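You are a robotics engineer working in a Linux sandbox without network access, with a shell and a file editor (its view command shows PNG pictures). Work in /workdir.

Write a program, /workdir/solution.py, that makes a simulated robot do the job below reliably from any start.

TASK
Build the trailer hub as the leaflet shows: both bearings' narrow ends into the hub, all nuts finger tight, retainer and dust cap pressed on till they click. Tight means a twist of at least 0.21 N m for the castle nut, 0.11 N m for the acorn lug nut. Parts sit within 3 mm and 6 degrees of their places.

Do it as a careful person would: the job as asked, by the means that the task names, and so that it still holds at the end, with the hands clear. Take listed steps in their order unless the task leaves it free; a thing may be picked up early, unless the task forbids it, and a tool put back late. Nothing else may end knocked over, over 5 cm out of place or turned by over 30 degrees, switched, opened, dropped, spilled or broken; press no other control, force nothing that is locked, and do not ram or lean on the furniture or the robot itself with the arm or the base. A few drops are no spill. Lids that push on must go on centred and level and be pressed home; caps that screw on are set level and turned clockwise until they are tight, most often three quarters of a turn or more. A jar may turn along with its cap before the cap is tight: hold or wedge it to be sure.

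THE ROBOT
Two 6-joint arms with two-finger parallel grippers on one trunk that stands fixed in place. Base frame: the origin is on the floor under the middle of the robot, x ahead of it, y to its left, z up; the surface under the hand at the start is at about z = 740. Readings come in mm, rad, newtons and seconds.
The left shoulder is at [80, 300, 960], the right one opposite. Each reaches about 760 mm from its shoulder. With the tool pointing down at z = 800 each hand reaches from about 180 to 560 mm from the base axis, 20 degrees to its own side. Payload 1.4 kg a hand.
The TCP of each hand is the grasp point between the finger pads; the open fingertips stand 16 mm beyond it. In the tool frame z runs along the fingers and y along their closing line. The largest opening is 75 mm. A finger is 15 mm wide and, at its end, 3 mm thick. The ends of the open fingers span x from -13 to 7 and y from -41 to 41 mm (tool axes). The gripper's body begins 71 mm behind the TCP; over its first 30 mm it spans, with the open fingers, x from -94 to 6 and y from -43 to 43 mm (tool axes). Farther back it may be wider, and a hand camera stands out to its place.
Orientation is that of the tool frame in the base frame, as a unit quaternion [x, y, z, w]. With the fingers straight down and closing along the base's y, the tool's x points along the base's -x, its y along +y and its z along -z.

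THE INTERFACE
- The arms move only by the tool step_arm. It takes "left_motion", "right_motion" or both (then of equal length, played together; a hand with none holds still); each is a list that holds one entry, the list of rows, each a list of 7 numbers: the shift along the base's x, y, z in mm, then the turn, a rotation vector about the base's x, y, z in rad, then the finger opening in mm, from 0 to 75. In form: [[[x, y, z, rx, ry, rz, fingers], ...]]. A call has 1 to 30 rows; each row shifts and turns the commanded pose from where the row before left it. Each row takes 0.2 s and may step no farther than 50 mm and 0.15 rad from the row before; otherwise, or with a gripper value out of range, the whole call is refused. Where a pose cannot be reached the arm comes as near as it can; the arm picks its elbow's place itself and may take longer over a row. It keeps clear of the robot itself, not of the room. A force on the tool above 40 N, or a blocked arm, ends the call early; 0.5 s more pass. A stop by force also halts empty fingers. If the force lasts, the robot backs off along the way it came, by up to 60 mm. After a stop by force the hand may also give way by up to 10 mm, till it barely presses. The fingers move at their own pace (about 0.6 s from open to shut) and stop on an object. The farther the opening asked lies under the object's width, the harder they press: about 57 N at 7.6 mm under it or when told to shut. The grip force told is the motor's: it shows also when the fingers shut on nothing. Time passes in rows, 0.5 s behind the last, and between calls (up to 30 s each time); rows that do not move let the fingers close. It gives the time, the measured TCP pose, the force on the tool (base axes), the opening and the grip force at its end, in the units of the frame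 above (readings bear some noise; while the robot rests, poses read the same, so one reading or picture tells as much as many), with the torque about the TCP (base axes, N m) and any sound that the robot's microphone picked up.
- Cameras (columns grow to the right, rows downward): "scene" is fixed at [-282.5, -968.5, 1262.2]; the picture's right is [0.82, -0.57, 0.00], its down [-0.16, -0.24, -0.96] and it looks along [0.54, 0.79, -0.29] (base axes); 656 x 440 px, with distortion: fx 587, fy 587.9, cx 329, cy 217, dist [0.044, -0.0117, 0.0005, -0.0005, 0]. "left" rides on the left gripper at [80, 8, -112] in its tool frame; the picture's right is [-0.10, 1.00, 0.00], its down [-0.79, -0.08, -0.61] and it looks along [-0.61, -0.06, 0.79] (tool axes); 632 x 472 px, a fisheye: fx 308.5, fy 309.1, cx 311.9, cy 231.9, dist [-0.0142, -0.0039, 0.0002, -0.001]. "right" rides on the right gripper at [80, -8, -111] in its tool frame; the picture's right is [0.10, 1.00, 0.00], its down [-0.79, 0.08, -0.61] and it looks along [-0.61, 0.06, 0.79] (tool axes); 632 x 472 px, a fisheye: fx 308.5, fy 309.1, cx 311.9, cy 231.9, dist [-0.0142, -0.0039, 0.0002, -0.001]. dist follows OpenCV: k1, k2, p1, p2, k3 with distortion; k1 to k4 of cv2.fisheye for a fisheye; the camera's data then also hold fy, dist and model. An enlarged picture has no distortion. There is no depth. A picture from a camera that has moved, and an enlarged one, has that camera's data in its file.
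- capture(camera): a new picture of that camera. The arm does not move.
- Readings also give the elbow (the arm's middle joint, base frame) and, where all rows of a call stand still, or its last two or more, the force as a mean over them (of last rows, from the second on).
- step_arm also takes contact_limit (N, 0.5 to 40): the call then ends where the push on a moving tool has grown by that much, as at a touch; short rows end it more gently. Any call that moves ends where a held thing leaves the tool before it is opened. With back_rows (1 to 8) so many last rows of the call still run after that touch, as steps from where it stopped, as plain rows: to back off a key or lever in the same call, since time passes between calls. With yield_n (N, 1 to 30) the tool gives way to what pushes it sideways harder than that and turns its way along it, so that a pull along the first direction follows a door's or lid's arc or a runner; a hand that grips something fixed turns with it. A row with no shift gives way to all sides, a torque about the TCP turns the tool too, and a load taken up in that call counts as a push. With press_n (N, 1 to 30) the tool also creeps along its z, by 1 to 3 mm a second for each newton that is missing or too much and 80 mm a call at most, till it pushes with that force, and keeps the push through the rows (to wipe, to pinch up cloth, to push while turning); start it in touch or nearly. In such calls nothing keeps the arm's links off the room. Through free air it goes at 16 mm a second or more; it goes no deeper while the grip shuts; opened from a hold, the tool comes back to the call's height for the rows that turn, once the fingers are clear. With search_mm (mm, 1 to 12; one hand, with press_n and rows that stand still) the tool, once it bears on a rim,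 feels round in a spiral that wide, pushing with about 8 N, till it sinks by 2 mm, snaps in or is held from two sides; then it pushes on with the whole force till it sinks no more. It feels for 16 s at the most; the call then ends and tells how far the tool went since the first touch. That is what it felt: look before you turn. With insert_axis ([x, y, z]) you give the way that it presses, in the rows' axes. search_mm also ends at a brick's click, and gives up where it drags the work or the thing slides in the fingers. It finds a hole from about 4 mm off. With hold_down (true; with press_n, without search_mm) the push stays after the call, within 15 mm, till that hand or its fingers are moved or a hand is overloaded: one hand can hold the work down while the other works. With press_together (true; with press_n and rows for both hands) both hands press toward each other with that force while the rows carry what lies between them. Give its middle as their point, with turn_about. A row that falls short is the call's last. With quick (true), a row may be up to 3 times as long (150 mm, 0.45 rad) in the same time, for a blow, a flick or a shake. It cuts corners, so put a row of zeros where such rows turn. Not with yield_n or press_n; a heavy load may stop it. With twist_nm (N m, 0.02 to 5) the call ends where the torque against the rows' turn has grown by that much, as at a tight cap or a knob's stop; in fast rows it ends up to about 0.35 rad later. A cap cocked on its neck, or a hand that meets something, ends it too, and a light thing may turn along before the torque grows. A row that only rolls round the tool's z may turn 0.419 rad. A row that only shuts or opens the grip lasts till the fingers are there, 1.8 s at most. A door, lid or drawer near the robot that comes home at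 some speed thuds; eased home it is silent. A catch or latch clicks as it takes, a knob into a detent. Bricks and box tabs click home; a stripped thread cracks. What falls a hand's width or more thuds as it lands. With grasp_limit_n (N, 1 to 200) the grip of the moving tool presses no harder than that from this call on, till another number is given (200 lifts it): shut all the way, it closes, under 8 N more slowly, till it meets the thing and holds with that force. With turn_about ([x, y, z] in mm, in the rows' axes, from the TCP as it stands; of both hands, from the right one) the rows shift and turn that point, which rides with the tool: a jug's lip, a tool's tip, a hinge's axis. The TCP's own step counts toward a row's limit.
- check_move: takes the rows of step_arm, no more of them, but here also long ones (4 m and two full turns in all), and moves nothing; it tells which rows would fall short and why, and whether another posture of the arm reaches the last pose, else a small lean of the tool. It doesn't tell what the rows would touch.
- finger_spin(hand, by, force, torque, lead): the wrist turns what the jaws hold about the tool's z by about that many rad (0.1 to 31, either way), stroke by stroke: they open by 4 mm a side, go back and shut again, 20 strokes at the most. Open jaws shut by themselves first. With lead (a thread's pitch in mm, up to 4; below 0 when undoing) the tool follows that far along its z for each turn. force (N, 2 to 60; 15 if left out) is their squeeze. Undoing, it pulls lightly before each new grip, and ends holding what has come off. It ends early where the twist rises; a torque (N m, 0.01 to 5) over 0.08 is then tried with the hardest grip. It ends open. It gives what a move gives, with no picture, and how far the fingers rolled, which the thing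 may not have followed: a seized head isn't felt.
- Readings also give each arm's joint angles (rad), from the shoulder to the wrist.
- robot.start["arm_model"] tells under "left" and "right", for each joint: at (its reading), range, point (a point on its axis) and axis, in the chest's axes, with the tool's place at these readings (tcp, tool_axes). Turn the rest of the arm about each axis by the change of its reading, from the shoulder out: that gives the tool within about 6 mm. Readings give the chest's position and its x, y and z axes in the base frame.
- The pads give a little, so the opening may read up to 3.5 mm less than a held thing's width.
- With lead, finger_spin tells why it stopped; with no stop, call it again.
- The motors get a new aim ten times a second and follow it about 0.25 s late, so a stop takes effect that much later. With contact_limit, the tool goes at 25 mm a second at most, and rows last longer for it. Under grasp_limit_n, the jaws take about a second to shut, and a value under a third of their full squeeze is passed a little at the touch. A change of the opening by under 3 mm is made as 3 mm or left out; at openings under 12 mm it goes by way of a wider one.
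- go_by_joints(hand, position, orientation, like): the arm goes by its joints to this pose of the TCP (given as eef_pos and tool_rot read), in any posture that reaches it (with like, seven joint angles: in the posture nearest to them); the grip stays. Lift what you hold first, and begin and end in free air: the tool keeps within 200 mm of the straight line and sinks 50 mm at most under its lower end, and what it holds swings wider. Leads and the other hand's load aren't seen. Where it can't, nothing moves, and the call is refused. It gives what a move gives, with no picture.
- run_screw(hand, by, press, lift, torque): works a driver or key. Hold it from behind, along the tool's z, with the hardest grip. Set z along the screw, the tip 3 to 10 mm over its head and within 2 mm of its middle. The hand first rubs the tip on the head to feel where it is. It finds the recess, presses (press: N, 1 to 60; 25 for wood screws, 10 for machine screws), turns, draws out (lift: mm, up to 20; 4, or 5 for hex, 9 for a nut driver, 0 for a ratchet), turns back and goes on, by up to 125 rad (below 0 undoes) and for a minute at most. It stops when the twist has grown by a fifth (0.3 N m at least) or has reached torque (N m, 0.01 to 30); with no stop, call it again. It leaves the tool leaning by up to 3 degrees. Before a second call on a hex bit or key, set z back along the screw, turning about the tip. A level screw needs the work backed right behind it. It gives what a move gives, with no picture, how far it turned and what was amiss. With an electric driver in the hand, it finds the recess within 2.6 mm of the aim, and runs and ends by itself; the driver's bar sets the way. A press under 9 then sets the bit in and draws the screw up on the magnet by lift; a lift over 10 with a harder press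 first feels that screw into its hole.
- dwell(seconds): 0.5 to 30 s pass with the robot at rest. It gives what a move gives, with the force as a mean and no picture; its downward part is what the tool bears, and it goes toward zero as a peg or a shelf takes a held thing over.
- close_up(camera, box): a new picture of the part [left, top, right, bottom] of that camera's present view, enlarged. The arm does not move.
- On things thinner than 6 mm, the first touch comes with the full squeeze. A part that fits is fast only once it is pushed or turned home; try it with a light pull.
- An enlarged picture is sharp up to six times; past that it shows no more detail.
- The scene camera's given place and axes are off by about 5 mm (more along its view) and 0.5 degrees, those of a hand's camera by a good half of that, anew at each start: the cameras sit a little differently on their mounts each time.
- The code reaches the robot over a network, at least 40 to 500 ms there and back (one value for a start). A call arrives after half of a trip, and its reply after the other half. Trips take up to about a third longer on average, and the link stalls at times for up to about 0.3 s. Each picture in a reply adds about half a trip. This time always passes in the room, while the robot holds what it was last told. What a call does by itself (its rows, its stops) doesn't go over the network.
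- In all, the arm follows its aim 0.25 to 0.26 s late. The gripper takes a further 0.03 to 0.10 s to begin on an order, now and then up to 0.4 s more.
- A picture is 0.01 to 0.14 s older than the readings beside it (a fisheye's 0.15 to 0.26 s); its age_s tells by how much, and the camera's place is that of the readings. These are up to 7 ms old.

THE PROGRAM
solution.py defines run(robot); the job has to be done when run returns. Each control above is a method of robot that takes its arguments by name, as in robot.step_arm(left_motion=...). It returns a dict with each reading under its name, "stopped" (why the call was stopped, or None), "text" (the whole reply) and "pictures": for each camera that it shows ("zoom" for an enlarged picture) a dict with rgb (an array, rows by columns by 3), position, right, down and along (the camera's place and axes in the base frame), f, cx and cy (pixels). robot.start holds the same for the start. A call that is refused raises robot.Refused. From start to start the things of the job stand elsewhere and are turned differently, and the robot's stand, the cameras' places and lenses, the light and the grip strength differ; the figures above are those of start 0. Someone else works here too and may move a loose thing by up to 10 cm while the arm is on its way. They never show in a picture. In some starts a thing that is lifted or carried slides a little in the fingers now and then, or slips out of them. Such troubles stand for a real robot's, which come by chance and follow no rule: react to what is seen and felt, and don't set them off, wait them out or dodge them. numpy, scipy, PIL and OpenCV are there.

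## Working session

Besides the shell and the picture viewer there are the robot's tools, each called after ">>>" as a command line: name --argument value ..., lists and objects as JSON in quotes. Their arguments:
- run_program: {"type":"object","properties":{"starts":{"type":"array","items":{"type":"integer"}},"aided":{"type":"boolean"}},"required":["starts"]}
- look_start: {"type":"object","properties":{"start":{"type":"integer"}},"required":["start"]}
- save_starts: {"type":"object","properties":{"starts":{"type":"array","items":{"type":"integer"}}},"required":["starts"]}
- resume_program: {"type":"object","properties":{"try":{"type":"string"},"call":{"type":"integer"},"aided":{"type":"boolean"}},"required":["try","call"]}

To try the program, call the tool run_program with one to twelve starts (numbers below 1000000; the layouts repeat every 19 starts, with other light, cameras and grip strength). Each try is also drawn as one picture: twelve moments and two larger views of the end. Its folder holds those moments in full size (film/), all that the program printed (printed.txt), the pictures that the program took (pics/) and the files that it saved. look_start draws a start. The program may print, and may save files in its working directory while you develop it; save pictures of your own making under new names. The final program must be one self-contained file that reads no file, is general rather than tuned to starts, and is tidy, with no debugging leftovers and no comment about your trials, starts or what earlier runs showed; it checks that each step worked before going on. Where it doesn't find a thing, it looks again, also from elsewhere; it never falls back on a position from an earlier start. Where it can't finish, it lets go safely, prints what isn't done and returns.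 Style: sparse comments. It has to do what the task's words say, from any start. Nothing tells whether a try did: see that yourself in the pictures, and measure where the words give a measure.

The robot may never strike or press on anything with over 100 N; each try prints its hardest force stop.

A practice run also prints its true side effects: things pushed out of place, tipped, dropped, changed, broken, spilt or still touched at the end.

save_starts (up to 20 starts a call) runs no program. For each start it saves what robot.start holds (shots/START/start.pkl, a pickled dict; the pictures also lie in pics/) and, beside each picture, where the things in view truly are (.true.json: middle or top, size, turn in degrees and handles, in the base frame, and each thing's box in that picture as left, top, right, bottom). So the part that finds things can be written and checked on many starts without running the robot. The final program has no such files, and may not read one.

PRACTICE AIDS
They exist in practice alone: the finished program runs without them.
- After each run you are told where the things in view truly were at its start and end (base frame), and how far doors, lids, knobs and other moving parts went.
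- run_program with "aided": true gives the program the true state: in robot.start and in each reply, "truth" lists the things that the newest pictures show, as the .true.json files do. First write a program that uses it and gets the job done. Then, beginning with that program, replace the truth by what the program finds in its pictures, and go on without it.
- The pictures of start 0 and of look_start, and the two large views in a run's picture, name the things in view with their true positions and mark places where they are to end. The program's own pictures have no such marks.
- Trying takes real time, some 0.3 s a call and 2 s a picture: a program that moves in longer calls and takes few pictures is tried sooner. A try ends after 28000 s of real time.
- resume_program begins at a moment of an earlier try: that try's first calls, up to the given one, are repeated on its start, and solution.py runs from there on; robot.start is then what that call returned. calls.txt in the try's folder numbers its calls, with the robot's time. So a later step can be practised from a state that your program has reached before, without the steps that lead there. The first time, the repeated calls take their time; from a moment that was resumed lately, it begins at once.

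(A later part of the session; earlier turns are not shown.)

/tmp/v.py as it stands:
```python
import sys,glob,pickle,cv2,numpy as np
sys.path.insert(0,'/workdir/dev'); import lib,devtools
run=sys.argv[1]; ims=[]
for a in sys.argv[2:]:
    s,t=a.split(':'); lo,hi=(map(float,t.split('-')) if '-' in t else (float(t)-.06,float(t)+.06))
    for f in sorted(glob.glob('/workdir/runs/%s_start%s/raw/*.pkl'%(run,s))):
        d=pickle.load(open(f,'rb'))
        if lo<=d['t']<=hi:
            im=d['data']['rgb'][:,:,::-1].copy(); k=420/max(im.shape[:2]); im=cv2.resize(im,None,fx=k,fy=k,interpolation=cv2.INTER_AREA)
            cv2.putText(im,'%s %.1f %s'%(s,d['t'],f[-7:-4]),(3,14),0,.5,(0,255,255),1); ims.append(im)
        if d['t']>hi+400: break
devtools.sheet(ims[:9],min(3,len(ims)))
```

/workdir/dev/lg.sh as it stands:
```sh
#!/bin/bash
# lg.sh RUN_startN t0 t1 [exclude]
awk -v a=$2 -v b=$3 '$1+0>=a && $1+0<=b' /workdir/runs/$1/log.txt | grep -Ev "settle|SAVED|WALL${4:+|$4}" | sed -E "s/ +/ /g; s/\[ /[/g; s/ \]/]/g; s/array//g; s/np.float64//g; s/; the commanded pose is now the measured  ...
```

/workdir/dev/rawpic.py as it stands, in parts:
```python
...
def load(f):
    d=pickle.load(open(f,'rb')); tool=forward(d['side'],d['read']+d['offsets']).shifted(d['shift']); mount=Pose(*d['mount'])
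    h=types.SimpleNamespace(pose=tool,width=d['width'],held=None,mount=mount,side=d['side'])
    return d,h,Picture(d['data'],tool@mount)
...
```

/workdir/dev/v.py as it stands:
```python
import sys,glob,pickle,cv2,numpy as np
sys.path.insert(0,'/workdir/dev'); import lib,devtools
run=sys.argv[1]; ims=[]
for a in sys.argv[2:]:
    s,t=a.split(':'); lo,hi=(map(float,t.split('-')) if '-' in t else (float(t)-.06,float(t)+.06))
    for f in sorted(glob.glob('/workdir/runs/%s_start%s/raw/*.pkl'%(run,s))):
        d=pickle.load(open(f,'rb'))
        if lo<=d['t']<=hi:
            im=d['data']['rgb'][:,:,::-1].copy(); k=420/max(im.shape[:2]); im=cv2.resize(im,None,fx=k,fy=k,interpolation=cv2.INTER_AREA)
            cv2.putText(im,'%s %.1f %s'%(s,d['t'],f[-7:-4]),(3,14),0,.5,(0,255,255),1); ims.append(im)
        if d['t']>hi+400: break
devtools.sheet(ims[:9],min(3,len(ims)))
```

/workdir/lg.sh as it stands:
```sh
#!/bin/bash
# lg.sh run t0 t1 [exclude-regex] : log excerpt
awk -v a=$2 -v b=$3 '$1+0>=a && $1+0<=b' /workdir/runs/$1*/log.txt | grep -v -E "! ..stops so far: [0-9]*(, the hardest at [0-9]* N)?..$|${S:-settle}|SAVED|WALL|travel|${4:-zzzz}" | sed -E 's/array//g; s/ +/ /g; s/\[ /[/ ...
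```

```bash
cd /workdir; sed -n 78,103p src/6b_survey.py; sed -n 261,440p src/6b_survey.py
```

```text
def axes_at(tilts, count):
    return [about(2, 2 * np.pi * k / count) @ about(1, tilt * DEGREE) @ Z
            for tilt in tilts for k in range(count if tilt % 180 else 1)]


def ways_to_lie(kind, oddness):
    """The axes and spins of a part that lies plainly (0), leans on an edge (1) or has tumbled (2)."""
    if kind is lug:
        return [(axis, spin * DEGREE) for axis in axes_at(([92], [0, 68, 114], [180, 45, 130])[oddness], 24)
                for spin in (range(0, 60, 10) if abs(axis[2]) > 0.9 else (30,))]
    tumbled = [] if kind is outer else [90] if kind in (seal, inner, washer) else [90, 180]
    axes = axes_at(([0], [14, 29], tumbled)[oddness], (1, 8, 16)[oddness])
    return [(axis, spin * DEGREE) for axis in axes for spin in ((0, 15, 30, 45) if kind is castle else (0,))]


def evidence(patch, shape, pose, others):
    """By how many mm a shape's edges that show in the patch outweigh those that do not."""
    points, tangents = outline_of(shape, pose, patch.pose.p, others)
    if len(points) < 12:
        return -99.0
    uv, normal, _ = patch.project(pose @ points, tangents @ pose.R.T)
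    g = patch.profiles(uv, normal, np.arange(-2, 2.1, 0.5))
    peak = g[:, 2:-2].max(1)
    apart = (uv[:, None] - uv) * patch.grain
    crowd = np.exp(-(apart ** 2).sum(2) / 18 - (apart * normal[:, None]).sum(2) ** 2 / 0.7).sum(1) / 7.5
    return float(((edginess(peak) * (peak >= 0.97 * g.max(1)) - 0.33) / crowd * patch.covers(uv)).sum())
    def chart(self, warmth, known):
        """Mark out the mat and the leaflet, and see where the hub lies."""
        mat = opened(known & (warmth < 0.2), 9)
        self.mat = hull_of(np.argwhere(np.any(blobs(mat, 3000), 0)))
        overhead = np.array([400, 0, 1e5])
        grey = known & ~mat & ~shadow([s for t in (self.stand, self.board) if t for s in t.solids()], overhead)
        depth = cv2.distanceTransform((grey & self.mat).astype(np.uint8), cv2.DIST_L2, 5) * (GRID[..., 0] < 660)
        peaks = np.argwhere((depth == cv2.dilate(depth, disc(61))) & (depth > 15))
        for i, j in sorted(peaks, key=lambda peak: peak[0] / 10 - depth[tuple(peak)])[:4]:
            if self.find_hub(GRID[i, j]):
                grey &= np.linalg.norm((GRID - self.things[-1].centre)[..., :2], axis=-1) > 100
                break
        self.unknown = []
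        for blob in blobs(opened(grey & grown(self.mat, 41) & (GRID[..., 0] > 560) & (abs(GRID[..., 1] - 170) < 480), 31), 2000)[:1]:
            front = np.array([GRID[column.argmax(), j] for j, column in enumerate(blob.T) if column.any()])
            lines = [(about(2, a), front @ about(2, a)) for a in np.arange(-25, 26) * DEGREE]
            R, local = max(lines, key=lambda line: (line[1][:, 0] < np.percentile(line[1][:, 0], 10) + 6).sum())
            foot = local[local[:, 0] < np.percentile(local[:, 0], 10) + 14]
            x, y, half = np.median(foot[:, 0]) - 5, (foot[0, 1] + foot[-1, 1]) / 2, 445 - min(np.ptp(foot[:, 1]), 420) / 2
            self.unknown = [solid(R @ [x + 100 + 14 * k, y, TABLE], 0, 40 * k + 40, (100 - 14 * k, half), bearing_of(R[:, 0]))
                            for k in range(7)]
            log('leaflet', R @ [x + 100, y, 0], bearing_of(R[:, 0]) / DEGREE, half)  #dev

    def find_hub(self, point):
        hand = self.hand_for(point)
        try:
            picture = self.overlook(hand, point)
        except Trouble:
            return False
        pose, score = Pose([*point[:2], self.ground(point)]), 0.0
        for reach in (110, 60, 25):
            flange = on_ray(picture.pose.p, pose @ (52 * Z), self.ground(pose.p) + 52)
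            pose, score = locate(picture, hub, hub.spins(Pose(flange - 52 * Z)), reach, (8, 0.06), self.screens(hand))
            if pose is None or score > 0.45:
                break
        if score > 0.3:
            picture = hand.look((pose @ (45 * Z), 110))
            pose, score = locate(picture, hub, hub.spins(pose), 10, (6, 0.06), self.screens(hand))
        log('hub?', point, pose and pose.p, score)  #dev
        if score > 0.5:
            self.things.append(self.grounded(Thing(hub, pose), picture.pose.p))
        return score > 0.5

    def grounded(self, thing, eye):
        """Slide a thing along its line of sight till it rests on what is under it."""
        centre, axis = thing.centre, thing.pose.axis
        for level in (Z, -Z):
            if angle(axis, level) < (5 if self.uneven(centre, thing.kind.span) else 12) * DEGREE:
                thing.pose, axis = thing.pose.turned(swing(axis, level), centre), level
        kind, downhill = thing.kind, unit(axis * [1, 1, 0]) * np.sign(axis[2])
        if kind is lug:
            feet = [-14 * downhill] if abs(axis[2]) > 0.15 else [-9 * axis, 9 * axis] if abs(axis[2]) < 0.6 else [0]
        else:
            feet = [0.8 * kind.radius * downhill * (abs(axis[2]) > 0.6)]
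        height = max(self.ground(centre + foot) for foot in feet) + kind.rise(axis)
        if abs(height - centre[2]) < 16:
            thing.pose = thing.pose.shifted(on_ray(eye, centre, height) - centre)
        return thing

    def oddities(self, hand, picture, passed):
        """The cells in good view whose colour is not that of the mat, the board, the plate or a known thing."""
        rgb, known = plan_view(hand, picture)
        eye, (warmth, green) = picture.pose.p, hues(rgb)
        plate, wood = (shadow(t.solids()[:1] if t else [], eye) for t in (self.stand, self.board))
        hidden = shadow(self.stand.solids()[1:] + self.unknown + [s for t in self.things + self.mounted for s in t.solids()], eye)
        known &= shrunk(self.mat, 13) & ~grown(hidden, 7) & (unit(GRID - eye)[..., 2] < -0.62) & ~passed
        bare = known & ~plate & ~wood
        if bare.sum() < 200:
            return known & False
        warmth -= np.median(warmth[bare])
        plain = (((warmth < 0.16) & ~shrunk(plate | wood, 9)) | ((green > 0.03) & grown(plate, 9))
                 | ((warmth > 0.56) & (warmth < 1.2) & grown(wood, 9)))
        rim = grown(plate | wood, 9) & ~shrunk(plate | wood, 9)
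        return known & (opened(~plain, 5) | (opened(~plain, 3) & ~rim) | ((green > 0.08) & ~grown(plate, 9)))

    def identify(self, hand, picture, spot, kinds):
        """The part, of some kinds, that a picture shows near a spot of the plan view, and the evidence for it."""
        eye, floor, fits = picture.pose.p, self.ground(spot), [(0.0, None)]
        others = self.screens(hand) + [(t.kind.shape, t.pose) for t in self.tall(spot)]
        patches = {gain: [Patch(picture, spot, 52, grain, gain) for grain in (0.7, 0.3)] for gain in {k.gain for k in kinds}}

        def attempt(kind, guesses, reach, count, doubt):
            coarse, fine = patches[kind.gain]
            hits = [hit for guess in guesses for hit in search(coarse, kind.shape, guess, reach, others[:1])]
            for _, prior in sorted(hits, key=lambda hit: -hit[0])[:count]:
                pose = refine(coarse, kind.shape, prior, prior, (3, 0.1), others, (4, 3, 2, 2))
                pose = refine(fine, kind.shape, pose, prior, (3, 0.1), others, (4, 3, 2))
                fits.append((evidence(fine, kind.shape, pose, others) - doubt, Thing(kind, pose)))
                self.debug.append((round(fits[-1][0]), kind.name, oddness))  #dev
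            return max(fits, key=lambda fit: fit[0])

        for oddness, enough in enumerate((70, 45, 35)):
            for kind in kinds:
                guesses = [kind.posed(on_ray(eye, spot, floor + kind.rise(axis) - 4 * (oddness == 1)), axis, spin)
                           for axis, spin in ways_to_lie(kind, oddness)]
                weight, thing = attempt(kind, guesses, 20, 6 if kind is lug else 3, 6 * (oddness > 0))
            if weight > enough and (oddness or not self.uneven(thing.centre, thing.kind.span)):
                break
        if thing and thing.kind is lug:
            heading = bearing_of(thing.pose.axis)
            guesses = [lug.posed(thing.centre, about(2, heading + a) @ [1, 0, -0.04], spin)
                       for a in (-0.15, 0, 0.15, 3, 3.14, 3.3) for spin in (np.pi / 6, 0)]
            weight, thing = attempt(lug, guesses, 8, 8, 0)
        if thing: trace(thing.kind.name, patches[thing.kind.gain][1], [(thing.kind.shape, thing.pose, others)], weight)  #dev
        return weight, thing

    def lacking(self, known=None):
        """The kinds of part that are not among some things, or all that are known; a bearing may lie either way up."""
        count = collections.Counter(inner if kind is outer else kind for kind in PARTS)
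        count.subtract(inner if t.kind is outer else t.kind for t in (self.things + self.mounted if known is None else known))
        return [kind for kind in dict.fromkeys(PARTS) if count[inner if kind is outer else kind] > 0]

    def take_fix(self, hand, picture):
        """Make the hand's reckoning agree with the nearest landmark in a whole view."""
        for thing in sorted(filter(None, (self.board, self.hub or self.stand)), key=lambda t: np.linalg.norm(t.centre - picture.pose.p)):
            if share_in_view(picture, thing) > 0.55:
                pose, score = locate(picture, thing.kind, [thing.pose], 24, (5, 0.015), self.screens(hand), tries=2)
                if score > 0.5:
                    hand.register(pose @ (thing.kind.middle * Z), thing.centre)
                    log('  fix', thing.kind.name, pose @ (thing.kind.middle * Z) - thing.centre, score)  #dev
                    picture.pose = hand.eye
                    return

    def scan(self, hand, picture):
        """Name whatever unknown things a whole view shows."""
        self.take_fix(hand, picture)
        passed, kinds = np.zeros(GRID.shape[:2], bool), [kind for kind in self.lacking(self.mounted) if kind is not hub]
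        for _ in range(14):
            found = blobs(shrunk(grown(self.oddities(hand, picture, passed), 9), 9), 40)
            if not found or not self.lacking():
                return
            cells = GRID[found[0]]
            far = cells[np.linalg.norm(cells - cells.mean(0), axis=1).argmax()]
            spot = cells[np.linalg.norm(cells - far, axis=1) < 68].mean(0)
            weight, thing = self.identify(hand, hand.look((spot, 60)), spot, kinds)
            sure = thing and weight > (55 if thing.kind not in self.lacking() else 30 if thing.kind is lug else 45)
            new = sure and self.note(self.grounded(thing, picture.pose.p), weight)
            passed |= np.linalg.norm(GRID - spot, axis=-1) < (8 if new else 26)

    def scan_flange(self, hand):
        """Look for what may have fallen on the hub's flange."""
        picture = hand.look((np.array([*self.hub.pose.p[:2], FLANGE]), 105))
        for x, y in polygon(50, 11):
            if self.lacking():
                weight, thing = self.identify(hand, picture, np.array([x, y, 0]) + [*self.hub.pose.p[:2], FLANGE + 8], self.lacking())
                if weight > 45 and all(np.linalg.norm(t.centre - thing.centre) > 19 for t in self.mounted):
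                    self.note(self.grounded(thing, picture.pose.p), weight)

    def note(self, thing, weight):
        """Keep a thing in mind, unless there is better evidence for its spot; tells whether the spot is new."""
        thing.evidence = weight
        log('found', thing.kind.name, thing.centre, 'tilt', angle(thing.pose.axis, Z) / DEGREE, thing.evidence)  #dev
        rivals = [t for t in self.things if np.linalg.norm(thing.centre - t.centre) < 0.35 * (thing.kind.width + t.kind.width)]
        if all(thing.evidence > t.evidence for t in rivals):
            single = thing.kind not in (inner, outer, lug)
            self.things = [t for t in self.things if t not in rivals and not (single and t.kind is thing.kind)] + [thing]
        return not rivals

    def survey(self, first=()):
        """Look over the table, from ever other sides, till every part is accounted for."""
        chance = self.random
        views = [(point, 330, aside, 0) for point in first for aside in np.roll([0, -0.9, 0.9], max(self.setbacks - 1, 0))]
        views += [(point, 400, 0, 0) for point in LOOKOUTS]
        for _ in range(2):
            views += [(self.stand.centre + [30, 0, 0], 320, aside, 30) for aside in (-1.5, 1.5, 0)]
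            views += [(point + chance.uniform(-60, 60, 2), 350, chance.uniform(-1.2, 1.2), 25) for point in np.array(LOOKOUTS)]
        for point, distance, aside, slant in views:
            if not self.lacking():
                break
            hand = self.hand_for(point)
            with contextlib.suppress(Trouble):
                if hub in self.lacking():
                    self.find_hub(np.array([*point[:2], TABLE]))
                self.scan(hand, self.overlook(hand, point, distance, aside, slant))
                if self.hub and self.lacking() and slant == 30:
                    self.scan_flange(hand)
```

```bash
cd /workdir; python3 dev/v.py 059 180:390-392 180:400-412 199:1047-1048 199:1093-1101 2>&1 | tail -2; dev/lg.sh 059_start180 368 420 "settle|WALL|truth|cmp" | cut -c1-150
```

```text
 372.1 see hub (([2.28, -1.83, 1.16]), 0.1) 0.81
 374.0 see hub (([-1.15, 0.31, -0.26]), 0.4) 0.80
 377.0 close in -1.13 [0.2 -0.27 0.49]
 377.8 close in -1.13 [-0.51 0.74 -0.25]
 377.8 gripping, miss [0.56 -0.8 0.25]
 381.1 lifted hub w 57.00 56.00
 381.1 feel hub [-0.55 0.3 0.08] [0.03 -0.39 -0.01] 0.78 w 57.00
 381.1 travel left [546.54 149.38 980.05] attempts 103 n 36 [108 145 183 230 268]
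 384.0 ! ['stopped in row 7 (left hand): the held thing left the tool']
 384.0 TROUBLE hub 0 Trouble('stopped in row 7 (left hand): the held thing left the tool') ['fit', 'put_on', 'bring_on', 'travel', 'follow', 'send']
 389.1 travel left [508.74 268.59 996.51] attempts 0 n 8 None
 391.7 hub? [585.98 272.07 740.] [610.3 302. 740.39] 0.14
 391.7 travel left [528.71 267.53 961.86] attempts 0 n 4 None
 393.8 fix stand [-0.63 -0.36 -2.37] 0.55
 393.8 travel left [508.74 268.59 996.51] attempts 0 n 4 None
```

View /tmp/m.png

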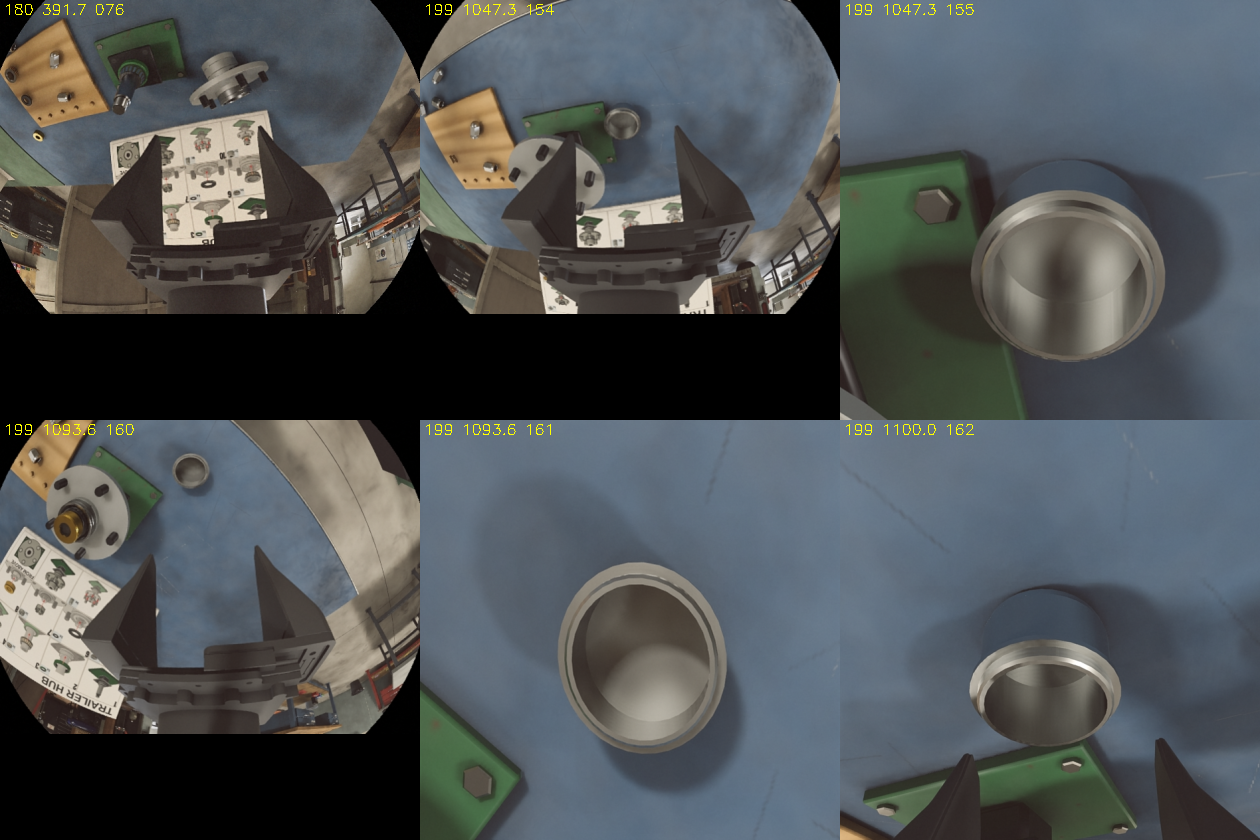

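```bash
cd /workdir; F="WALL|cmp|travel"; grep wrench runs/059_start{159,161,169}/log.txt | cut -c15-70 | uniq -f2 | tr '\n' ';'; echo; dev/lg.sh 059_start159 1535 1603 "$F|truth" | cut -c1-140 | head -48; echo; dev/lg.sh 059_start161 1735 1773 "$F|truth" | cut -c1-140 | head -36
```

```text
159/log.txt: 723.2   wrench 20 43.60 70.00 160.00;159/log.txt:1013.3   wrench 20 34.10 90.00 190.00;159/log.txt:1230.3   wrench 10 34.10 340.00 110.00;159/log.txt:1538.4   wrench 25 34.10 40.00 100.00;159/log.txt:2082.2   wrench 30 34.10 80.00 190.00;159/log.txt:2364.5   wrench 25 34.10 40.00 110.00;161/log.txt: 696.9   wrench 30 43.60 50.00 130.00;161/log.txt:1043.7   wrench 25 34.10 70.00 160.00;161/log.txt:1258.1   wrench 25 34.10 50.00 150.00;161/log.txt:1502.3   wrench 30 28.10 20.00 70.00;161/log.txt:1845.1   wrench 30 28.10 30.00 80.00;161/log.txt:2156.8   wrench 30 34.10 70.00 160.00;161/log.txt:2417.0   wrench 30 34.10 10.00 40.00;169/log.txt: 652.7   wrench 10 43.60 70.00 190.00;169/log.txt: 930.1   wrench 20 34.10 80.00 190.00;169/log.txt:1128.7   wrench 20 34.10 60.00 190.00;169/log.txt:1330.2   wrench 15 34.10 70.00 160.00;169/log.txt:1583.3   wrench 30 34.10 70.00 180.00;169/log.txt:1907.2   wrench 10 34.10 40.00 170.00;
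1538.4 hub [-0.6 0.66 0.84] tilt 0.22 spun -0.67 0.70
1538.4 inspect lug nut height 117.61 seat 109.60 [1.22 -1.27 116.29] tilt 0.83 0.61
1538.4 wrench 25 34.10 40.00 100.00
1542.0 see lug nut (([0.56, 0.12, 0.99]), 1.2) 0.76
1542.0 regrip [5.43 0.94 -15.52] 0.93 look short 30.04
1546.7 see lug nut (([-0.51, 3.55, 0.02]), 1.4) 0.62
1546.7 regrip [3.99 2.27 0.59] 0.23 look short 29.83
1549.5 regrip [0.04 -0.49 -0.44] -0.43 short 29.83
1552.3 stroke 45.10 44.62 False w 18.50 drift [0.3 -2.09 -0.47] 0.04 count 45.10
1555.5 regrip [-1.2 -1.52 -1.03] -0.17 short 14.01
1558.7 stroke 85.99 85.27 False w 18.20 drift [1.36 -3.83 -0.26] 0.07 count 131.09
1561.7 ! ['heard: pop']
1561.7 regrip [23.64 -21.91 6.4] 0.17 short 39.10
1561.7 TROUBLE lug nut 0 Trouble('cannot get a grip on the lug nut') ['fit', 'run_down', 'screw', 'regrip']
1567.6 hub [0.21 1.26 2.44] tilt 0.76 spun 0.13 0.62
1567.6 inspect lug nut height 117.23 seat 109.60 [0.55 -0.92 116.93] tilt 2.27 0.43
1567.6 wrench 25 34.10 40.00 100.00
1571.7 see lug nut (([0.25, 3.11, 0.29]), 0.3) 0.76
1571.7 regrip [3.13 0.83 -18.1] 1.86 look short 31.95
1576.3 see lug nut (([-0.31, 0.26, 0.67]), 2.6) 0.64
1576.3 regrip [-1.64 0.06 -1.1] -0.07 look short 31.79
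1579.6 stroke 45.10 44.34 False w 18.00 drift [0.92 -1.34 0.31] 0.05 count 176.20
1582.7 regrip [0.31 0.18 0.54] 0.04 short 16.06
1585.9 stroke 83.94 82.85 False w 18.50 drift [3.45 -2.3 0.73] 0.08 count 260.14
1588.9 regrip [2.5 -0.4 -0.39] 0.28 short 38.96
1591.5 stroke 45.10 44.58 False w 18.50 drift [0.34 -1.32 0.23] 0.07 count 305.24
1594.5 see lug nut (([-1.45, -4.33, -0.47]), 7.0) 0.53
1594.5 regrip [-2.9 -4.24 0.07] -0.28 look short 23.89
1596.1 regrip [0.49 -0.62 -0.53] -0.01 short 23.89
1599.3 stroke 76.11 74.74 False w 18.50 drift [1.41 3.81 -0.23] 0.08 count 381.35
1602.1 ! ['heard: pop']
1602.1 regrip [21.47 -23.7 1.35] -0.07 short 38.61
1602.1 TROUBLE lug nut 1 Trouble('cannot get a grip on the lug nut') ['fit', 'run_down', 'screw', 'regrip']

1737.0 regrip [0.24 -0.32 -1.16] 0.12 short 9.48
1739.4 stroke 45.10 44.29 False w 18.00 drift [-0.52 2.39 -2.22] 0.05 count 1724.04
1741.6 regrip [0.87 1.71 2.43] 0.37 short 53.89
1743.6 regrip [-3.13 -1.9 -6.03] 0.02 short 53.89
1745.6 regrip [-2.16 -1.98 -4.56] 0.12 short 53.89
1747.5 regrip [-2.63 -1.15 -4.67] 0.70 short 53.89
1749.5 regrip [-9.45 -4.31 -13.23] 0.24 short 53.89
1753.1 TROUBLE lug nut 0 Trouble('cannot get a grip on the lug nut') ['fit', 'run_down', 'screw', 'regrip']
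1758.7 hub [-0.21 0.9 -0.09] tilt 0.62 spun -0.58 0.61
1758.7 inspect lug nut height 110.97 seat 109.60 [0.72 -0.4 110.56] tilt 0.89 0.51
1758.7 wrench 30 28.10 20.00 70.00
1761.8 see lug nut (([0.54, -1.37, 2.25]), 0.6) 0.73
1761.8 regrip [2.71 -0.33 -17.37] -1.41 look short 55.18
1765.5 see lug nut (([0.2 , 1.13, -1.24]), 0.7) 0.72
1765.5 regrip [-3.21 -1.19 -5.33] 0.13 look short 55.05
1767.7 regrip [-0.31 -0.07 -2.11] 0.32 short 55.05
1769.5 stroke 24.06 23.18 False w 18.00 drift [-0.64 2.22 -1.17] 0.08 count 1748.10
1772.3 ! ['heard: pop']
1772.3 regrip [22.58 -26.11 3.35] -0.24 short 18.55
1772.3 TROUBLE lug nut 1 Trouble('cannot get a grip on the lug nut') ['fit', 'run_down', 'screw', 'regrip']
```

```bash
cd /workdir; cat dev/mv3.py | head -20; python3 dev/mv3.py 059_start159 1555 1562 q | cut -c1-250; python3 dev/mv3.py 059_start161 1736 1750 q | cut -c1-250; python3 dev/mv3.py 059_start161 1767 1773 q | cut -c1-250; grep -c "heard: pop" runs/05[89]_*/log.txt | grep -v :0; python3 dev/v.py 059 159:1546-1568 161:1758-1780
```

```text
import sys,pickle,numpy as np
sys.path.insert(0,'/workdir/dev')
from lib import *
np.set_printoptions(precision=1,suppress=True,linewidth=200)
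def loadall(f):
    out=[]
    with open(f,'rb') as h:
        while True:
            try: out.append(pickle.load(h))
            except EOFError: return out
if __name__=='__main__':
  for m in loadall('/workdir/runs/%s/moves.pkl'%sys.argv[1]):
    if float(sys.argv[2])<=m['t']<=float(sys.argv[3]):
        P=forward(m['side'],m['read']); A=forward(m['side'],m['aims'][-1])
        print('%.1f'%m['t'],m['side'],'n',len(m['aims']),'at',P@PINCH,'aim-at',A@PINCH-P@PINCH,'head %.0f lean %.0f'%(bearing_of(-P.R[:,0])/DEGREE,angle(P.axis,-Z)/DEGREE),'F',m['force'],'T %.2f'%m['torque'][2],'q',np.round(m['read'],2).tolist() if len(sys.argv)>4 else '')
1555.5 1 n 10 at [553.8 231.  871.8] aim-at [-0.3 -2.7 -6.4] head 24 lean 20 F [-5.5  0.5 -1.5] T -0.03 q [0.18, 0.85, 0.99, 1.04, 1.82, 0.57]
1558.7 1 n 11 at [557.5 222.8 873.3] aim-at [ -4.5   4.8 -12.4] head -58 lean 23 F [-1.6  0.1 -0.2] T 0.07 q [0.1, 0.96, 0.79, 1.22, 1.21, -0.9]
1561.7 1 n 10 at [531.1 248.7 868.6] aim-at [ 22.3 -22.2  -4.9] head -2 lean 15 F [-9.   5.   2.8] T -0.24 q [0.13, 0.79, 1.11, 1.0, 1.66, 0.1]
1737.0 1 n 10 at [607.3 164.6 878.4] aim-at [-0.5 -1.7 -8.4] head 8 lean 30 F [-4.9  1.4 -0.7] T -0.03 q [0.28, 0.93, 0.87, 0.86, 1.8, 0.38]
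1739.4 1 n 8 at [608.5 166.7 876. ] aim-at [ -3.6   0.7 -14.3] head -36 lean 30 F [-4.3  0.1  0.6] T 0.04 q [0.21, 0.93, 0.88, 0.84, 1.39, -0.37]
1741.6 1 n 7 at [607.5 163.1 874.5] aim-at [ 2.1 -4.5 15.7] head -36 lean 30 F [ 4.3 -1.1 -0.7] T 0.01 q [0.22, 0.93, 0.88, 0.84, 1.39, -0.37]
1742.6 1 n 2 at [609.2 165.1 876. ] aim-at [ 7.5  0.5 21.7] head -36 lean 30 F [-1.9  0.3 -2.3] T -0.01 q [0.22, 0.93, 0.87, 0.84, 1.4, -0.37]
1743.6 1 n 2 at [612.2 163.8 883. ] aim-at [-1.2 -3.   9.7] head -36 lean 31 F [-0.6  0.  -0.5] T 0.01 q [0.22, 0.93, 0.85, 0.85, 1.39, -0.36]
1744.6 1 n 2 at [612.  163.3 882.5] aim-at [-3.1 -1.1 -8.8] head -37 lean 31 F [-0.2 -0.4  0.2] T -0.02 q [0.22, 0.94, 0.85, 0.85, 1.39, -0.37]
1745.6 1 n 2 at [611.6 164.5 881.5] aim-at [ -4.   -0.2 -11.4] head -36 lean 30 F [1.9 0.3 0.7] T 0.01 q [0.21, 0.94, 0.85, 0.85, 1.39, -0.37]
1746.6 1 n 2 at [611.3 163.3 881.6] aim-at [-3.3 -0.9 -9.9] head -36 lean 31 F [ 0.  -0.3  0.4] T 0.02 q [0.21, 0.94, 0.85, 0.85, 1.38, -0.37]
1747.5 1 n 2 at [611.5 163.6 881.6] aim-at [ -4.3   1.3 -13. ] head -37 lean 31 F [0.6 0.2 0.3] T 0.02 q [0.21, 0.94, 0.85, 0.85, 1.38, -0.38]
1748.5 1 n 2 at [607.1 163.7 875.6] aim-at [ 0.   0.2 -6.2] head -37 lean 30 F [ 1.9 -0.6  0.1] T -0.04 q [0.22, 0.94, 0.87, 0.85, 1.38, -0.37]
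1749.5 1 n 2 at [617.8 162.7 890.5] aim-at [ 2.6  0.2 -3.5] head -37 lean 32 F [-4.2  0.  -1.1] T -0.03 q [0.21, 0.94, 0.83, 0.85, 1.39, -0.37]
1767.7 1 n 2 at [609.  164.2 878.3] aim-at [-0.2 -0.  -8.3] head -38 lean 30 F [-0.3  0.6  1.2] T 0.04 q [0.21, 0.92, 0.89, 0.83, 1.38, -0.39]
1769.5 1 n 5 at [609.1 165.6 876.9] aim-at [ -3.7   0.6 -15.2] head -61 lean 29 F [-4.7  0.5 -0.2] T 0.07 q [0.18, 1.13, 0.48, 1.17, 1.21, -0.8]
1772.3 1 n 10 at [586.7 188.4 876.3] aim-at [ 20.  -26.1  -8.1] head -2 lean 26 F [-9.2  5.5  2.5] T -0.13 q [0.25, 0.9, 0.92, 0.91, 1.75, 0.2]
runs/059_start159/log.txt:2
runs/059_start161/log.txt:2
```

View /tmp/m.png

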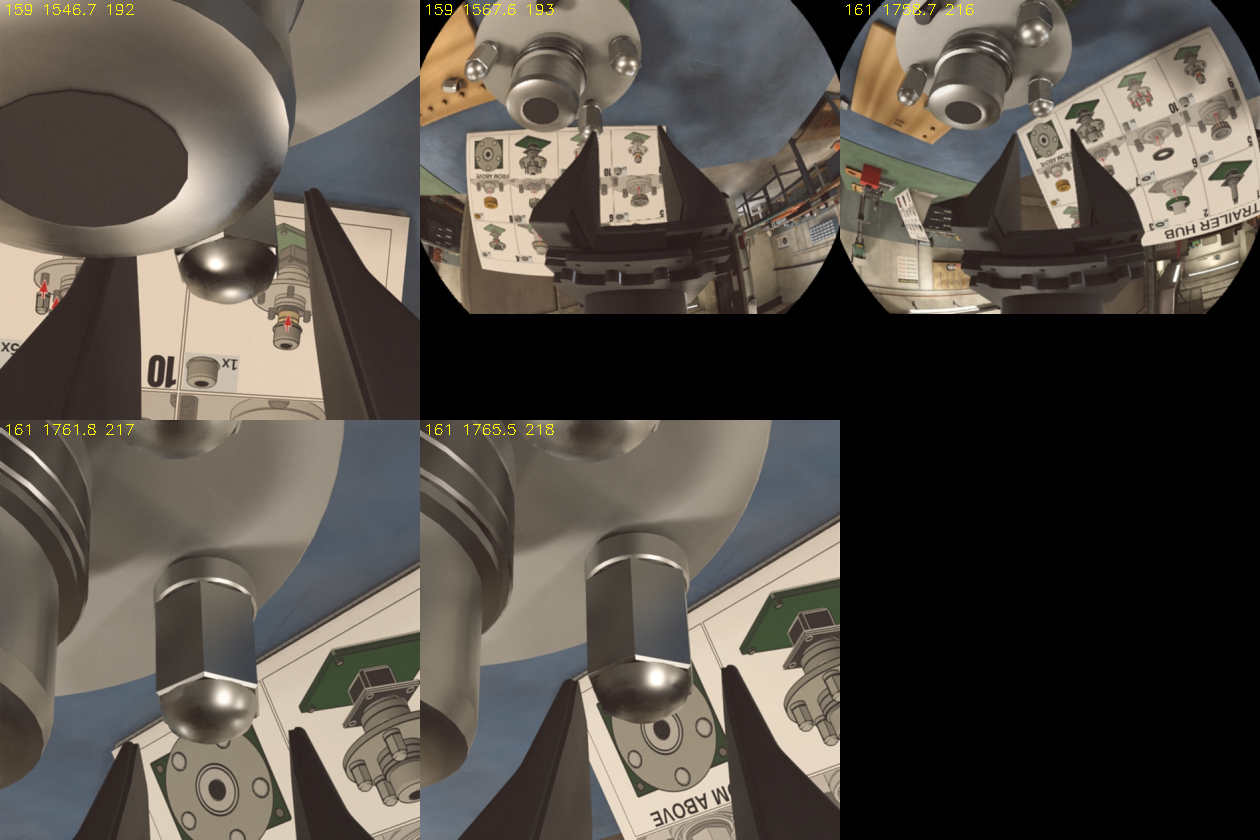

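```bash
cd /workdir; cat > dev/t_cy.py <<'E'
import sys,glob,pickle
for run in sorted(glob.glob('/workdir/runs/059_*')):
    fs=sorted(glob.glob(run+'/raw/*.pkl')); last=None; out=[]
    if run.endswith('180'): continue
    for f in fs[len(fs)//4::2]:
        d=pickle.load(open(f,'rb')); T=d.get('truth') or []
        H=[t for t in T if 'wheel hub' in t['name'] and t['centre'][2]>820]; C=[t for t in T if 'castle' in t['name'] and 870<t['centre'][2]<883]
        if H and C:
            cur=(round(H[0]['yaw']), round(C[0]['yaw']))
            if last is None or abs(cur[0]-last[0])>2 or abs(cur[1]-last[1])>2: out.append('%d:%s'%(d['t'],cur)); last=cur
    print(run[-3:],' '.join(out[-14:]).replace(', ',','))
E
python3 dev/t_cy.py; for r in 153 158 159 161 164 165 166 168 169 172 199; do awk '/STEP 5/{p=1} /STEP 6/{p=0} p' runs/059_start$r/log.txt | grep tighten | tail -1 | awk '{printf "%s/%s ", $6,$8}'; done; grep -h "heard" runs/059_*/log.txt | sed 's/.*heard/heard/' | cut -c1-22 | sort | uniq -c
```

```text
153 866:(-3,-163) 904:(-3,135) 1028:(5,144) 2230:(0,141)
158 900:(158,-54) 921:(158,-79)
159 831:(1,176) 848:(1,164) 960:(9,173) 1473:(5,170) 2245:(2,169)
161 816:(-140,24) 832:(-141,-5) 1667:(-144,-5) 1784:(-141,-1) 1845:(-128,11) 2043:(-122,19) 2308:(-125,18) 2401:(-100,48)
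164 752:(144,-129)
165 855:(-150,-117) 873:(-150,-175)
166 748:(143,123) 765:(142,90)
168 760:(-149,-94) 2203:(-152,-93)
169 758:(73,-145) 775:(72,-155) 1410:(69,-155) 1752:(66,-155)
172 800:(-4,160) 819:(-4,138)
199 912:(-136,21) 936:(-136,11)
27.80/0.57 27.70/0.55 28.00/0.67 27.50/0.57 27.80/0.59 27.60/0.62 27.90/0.64 27.70/0.59 27.80/0.56 27.70/0.59 27.70/0.69       4 heard: pop']
      1 heard: snap', 'stopped
      4 heard: snap', 'stops s
     19 heard: snap']
```

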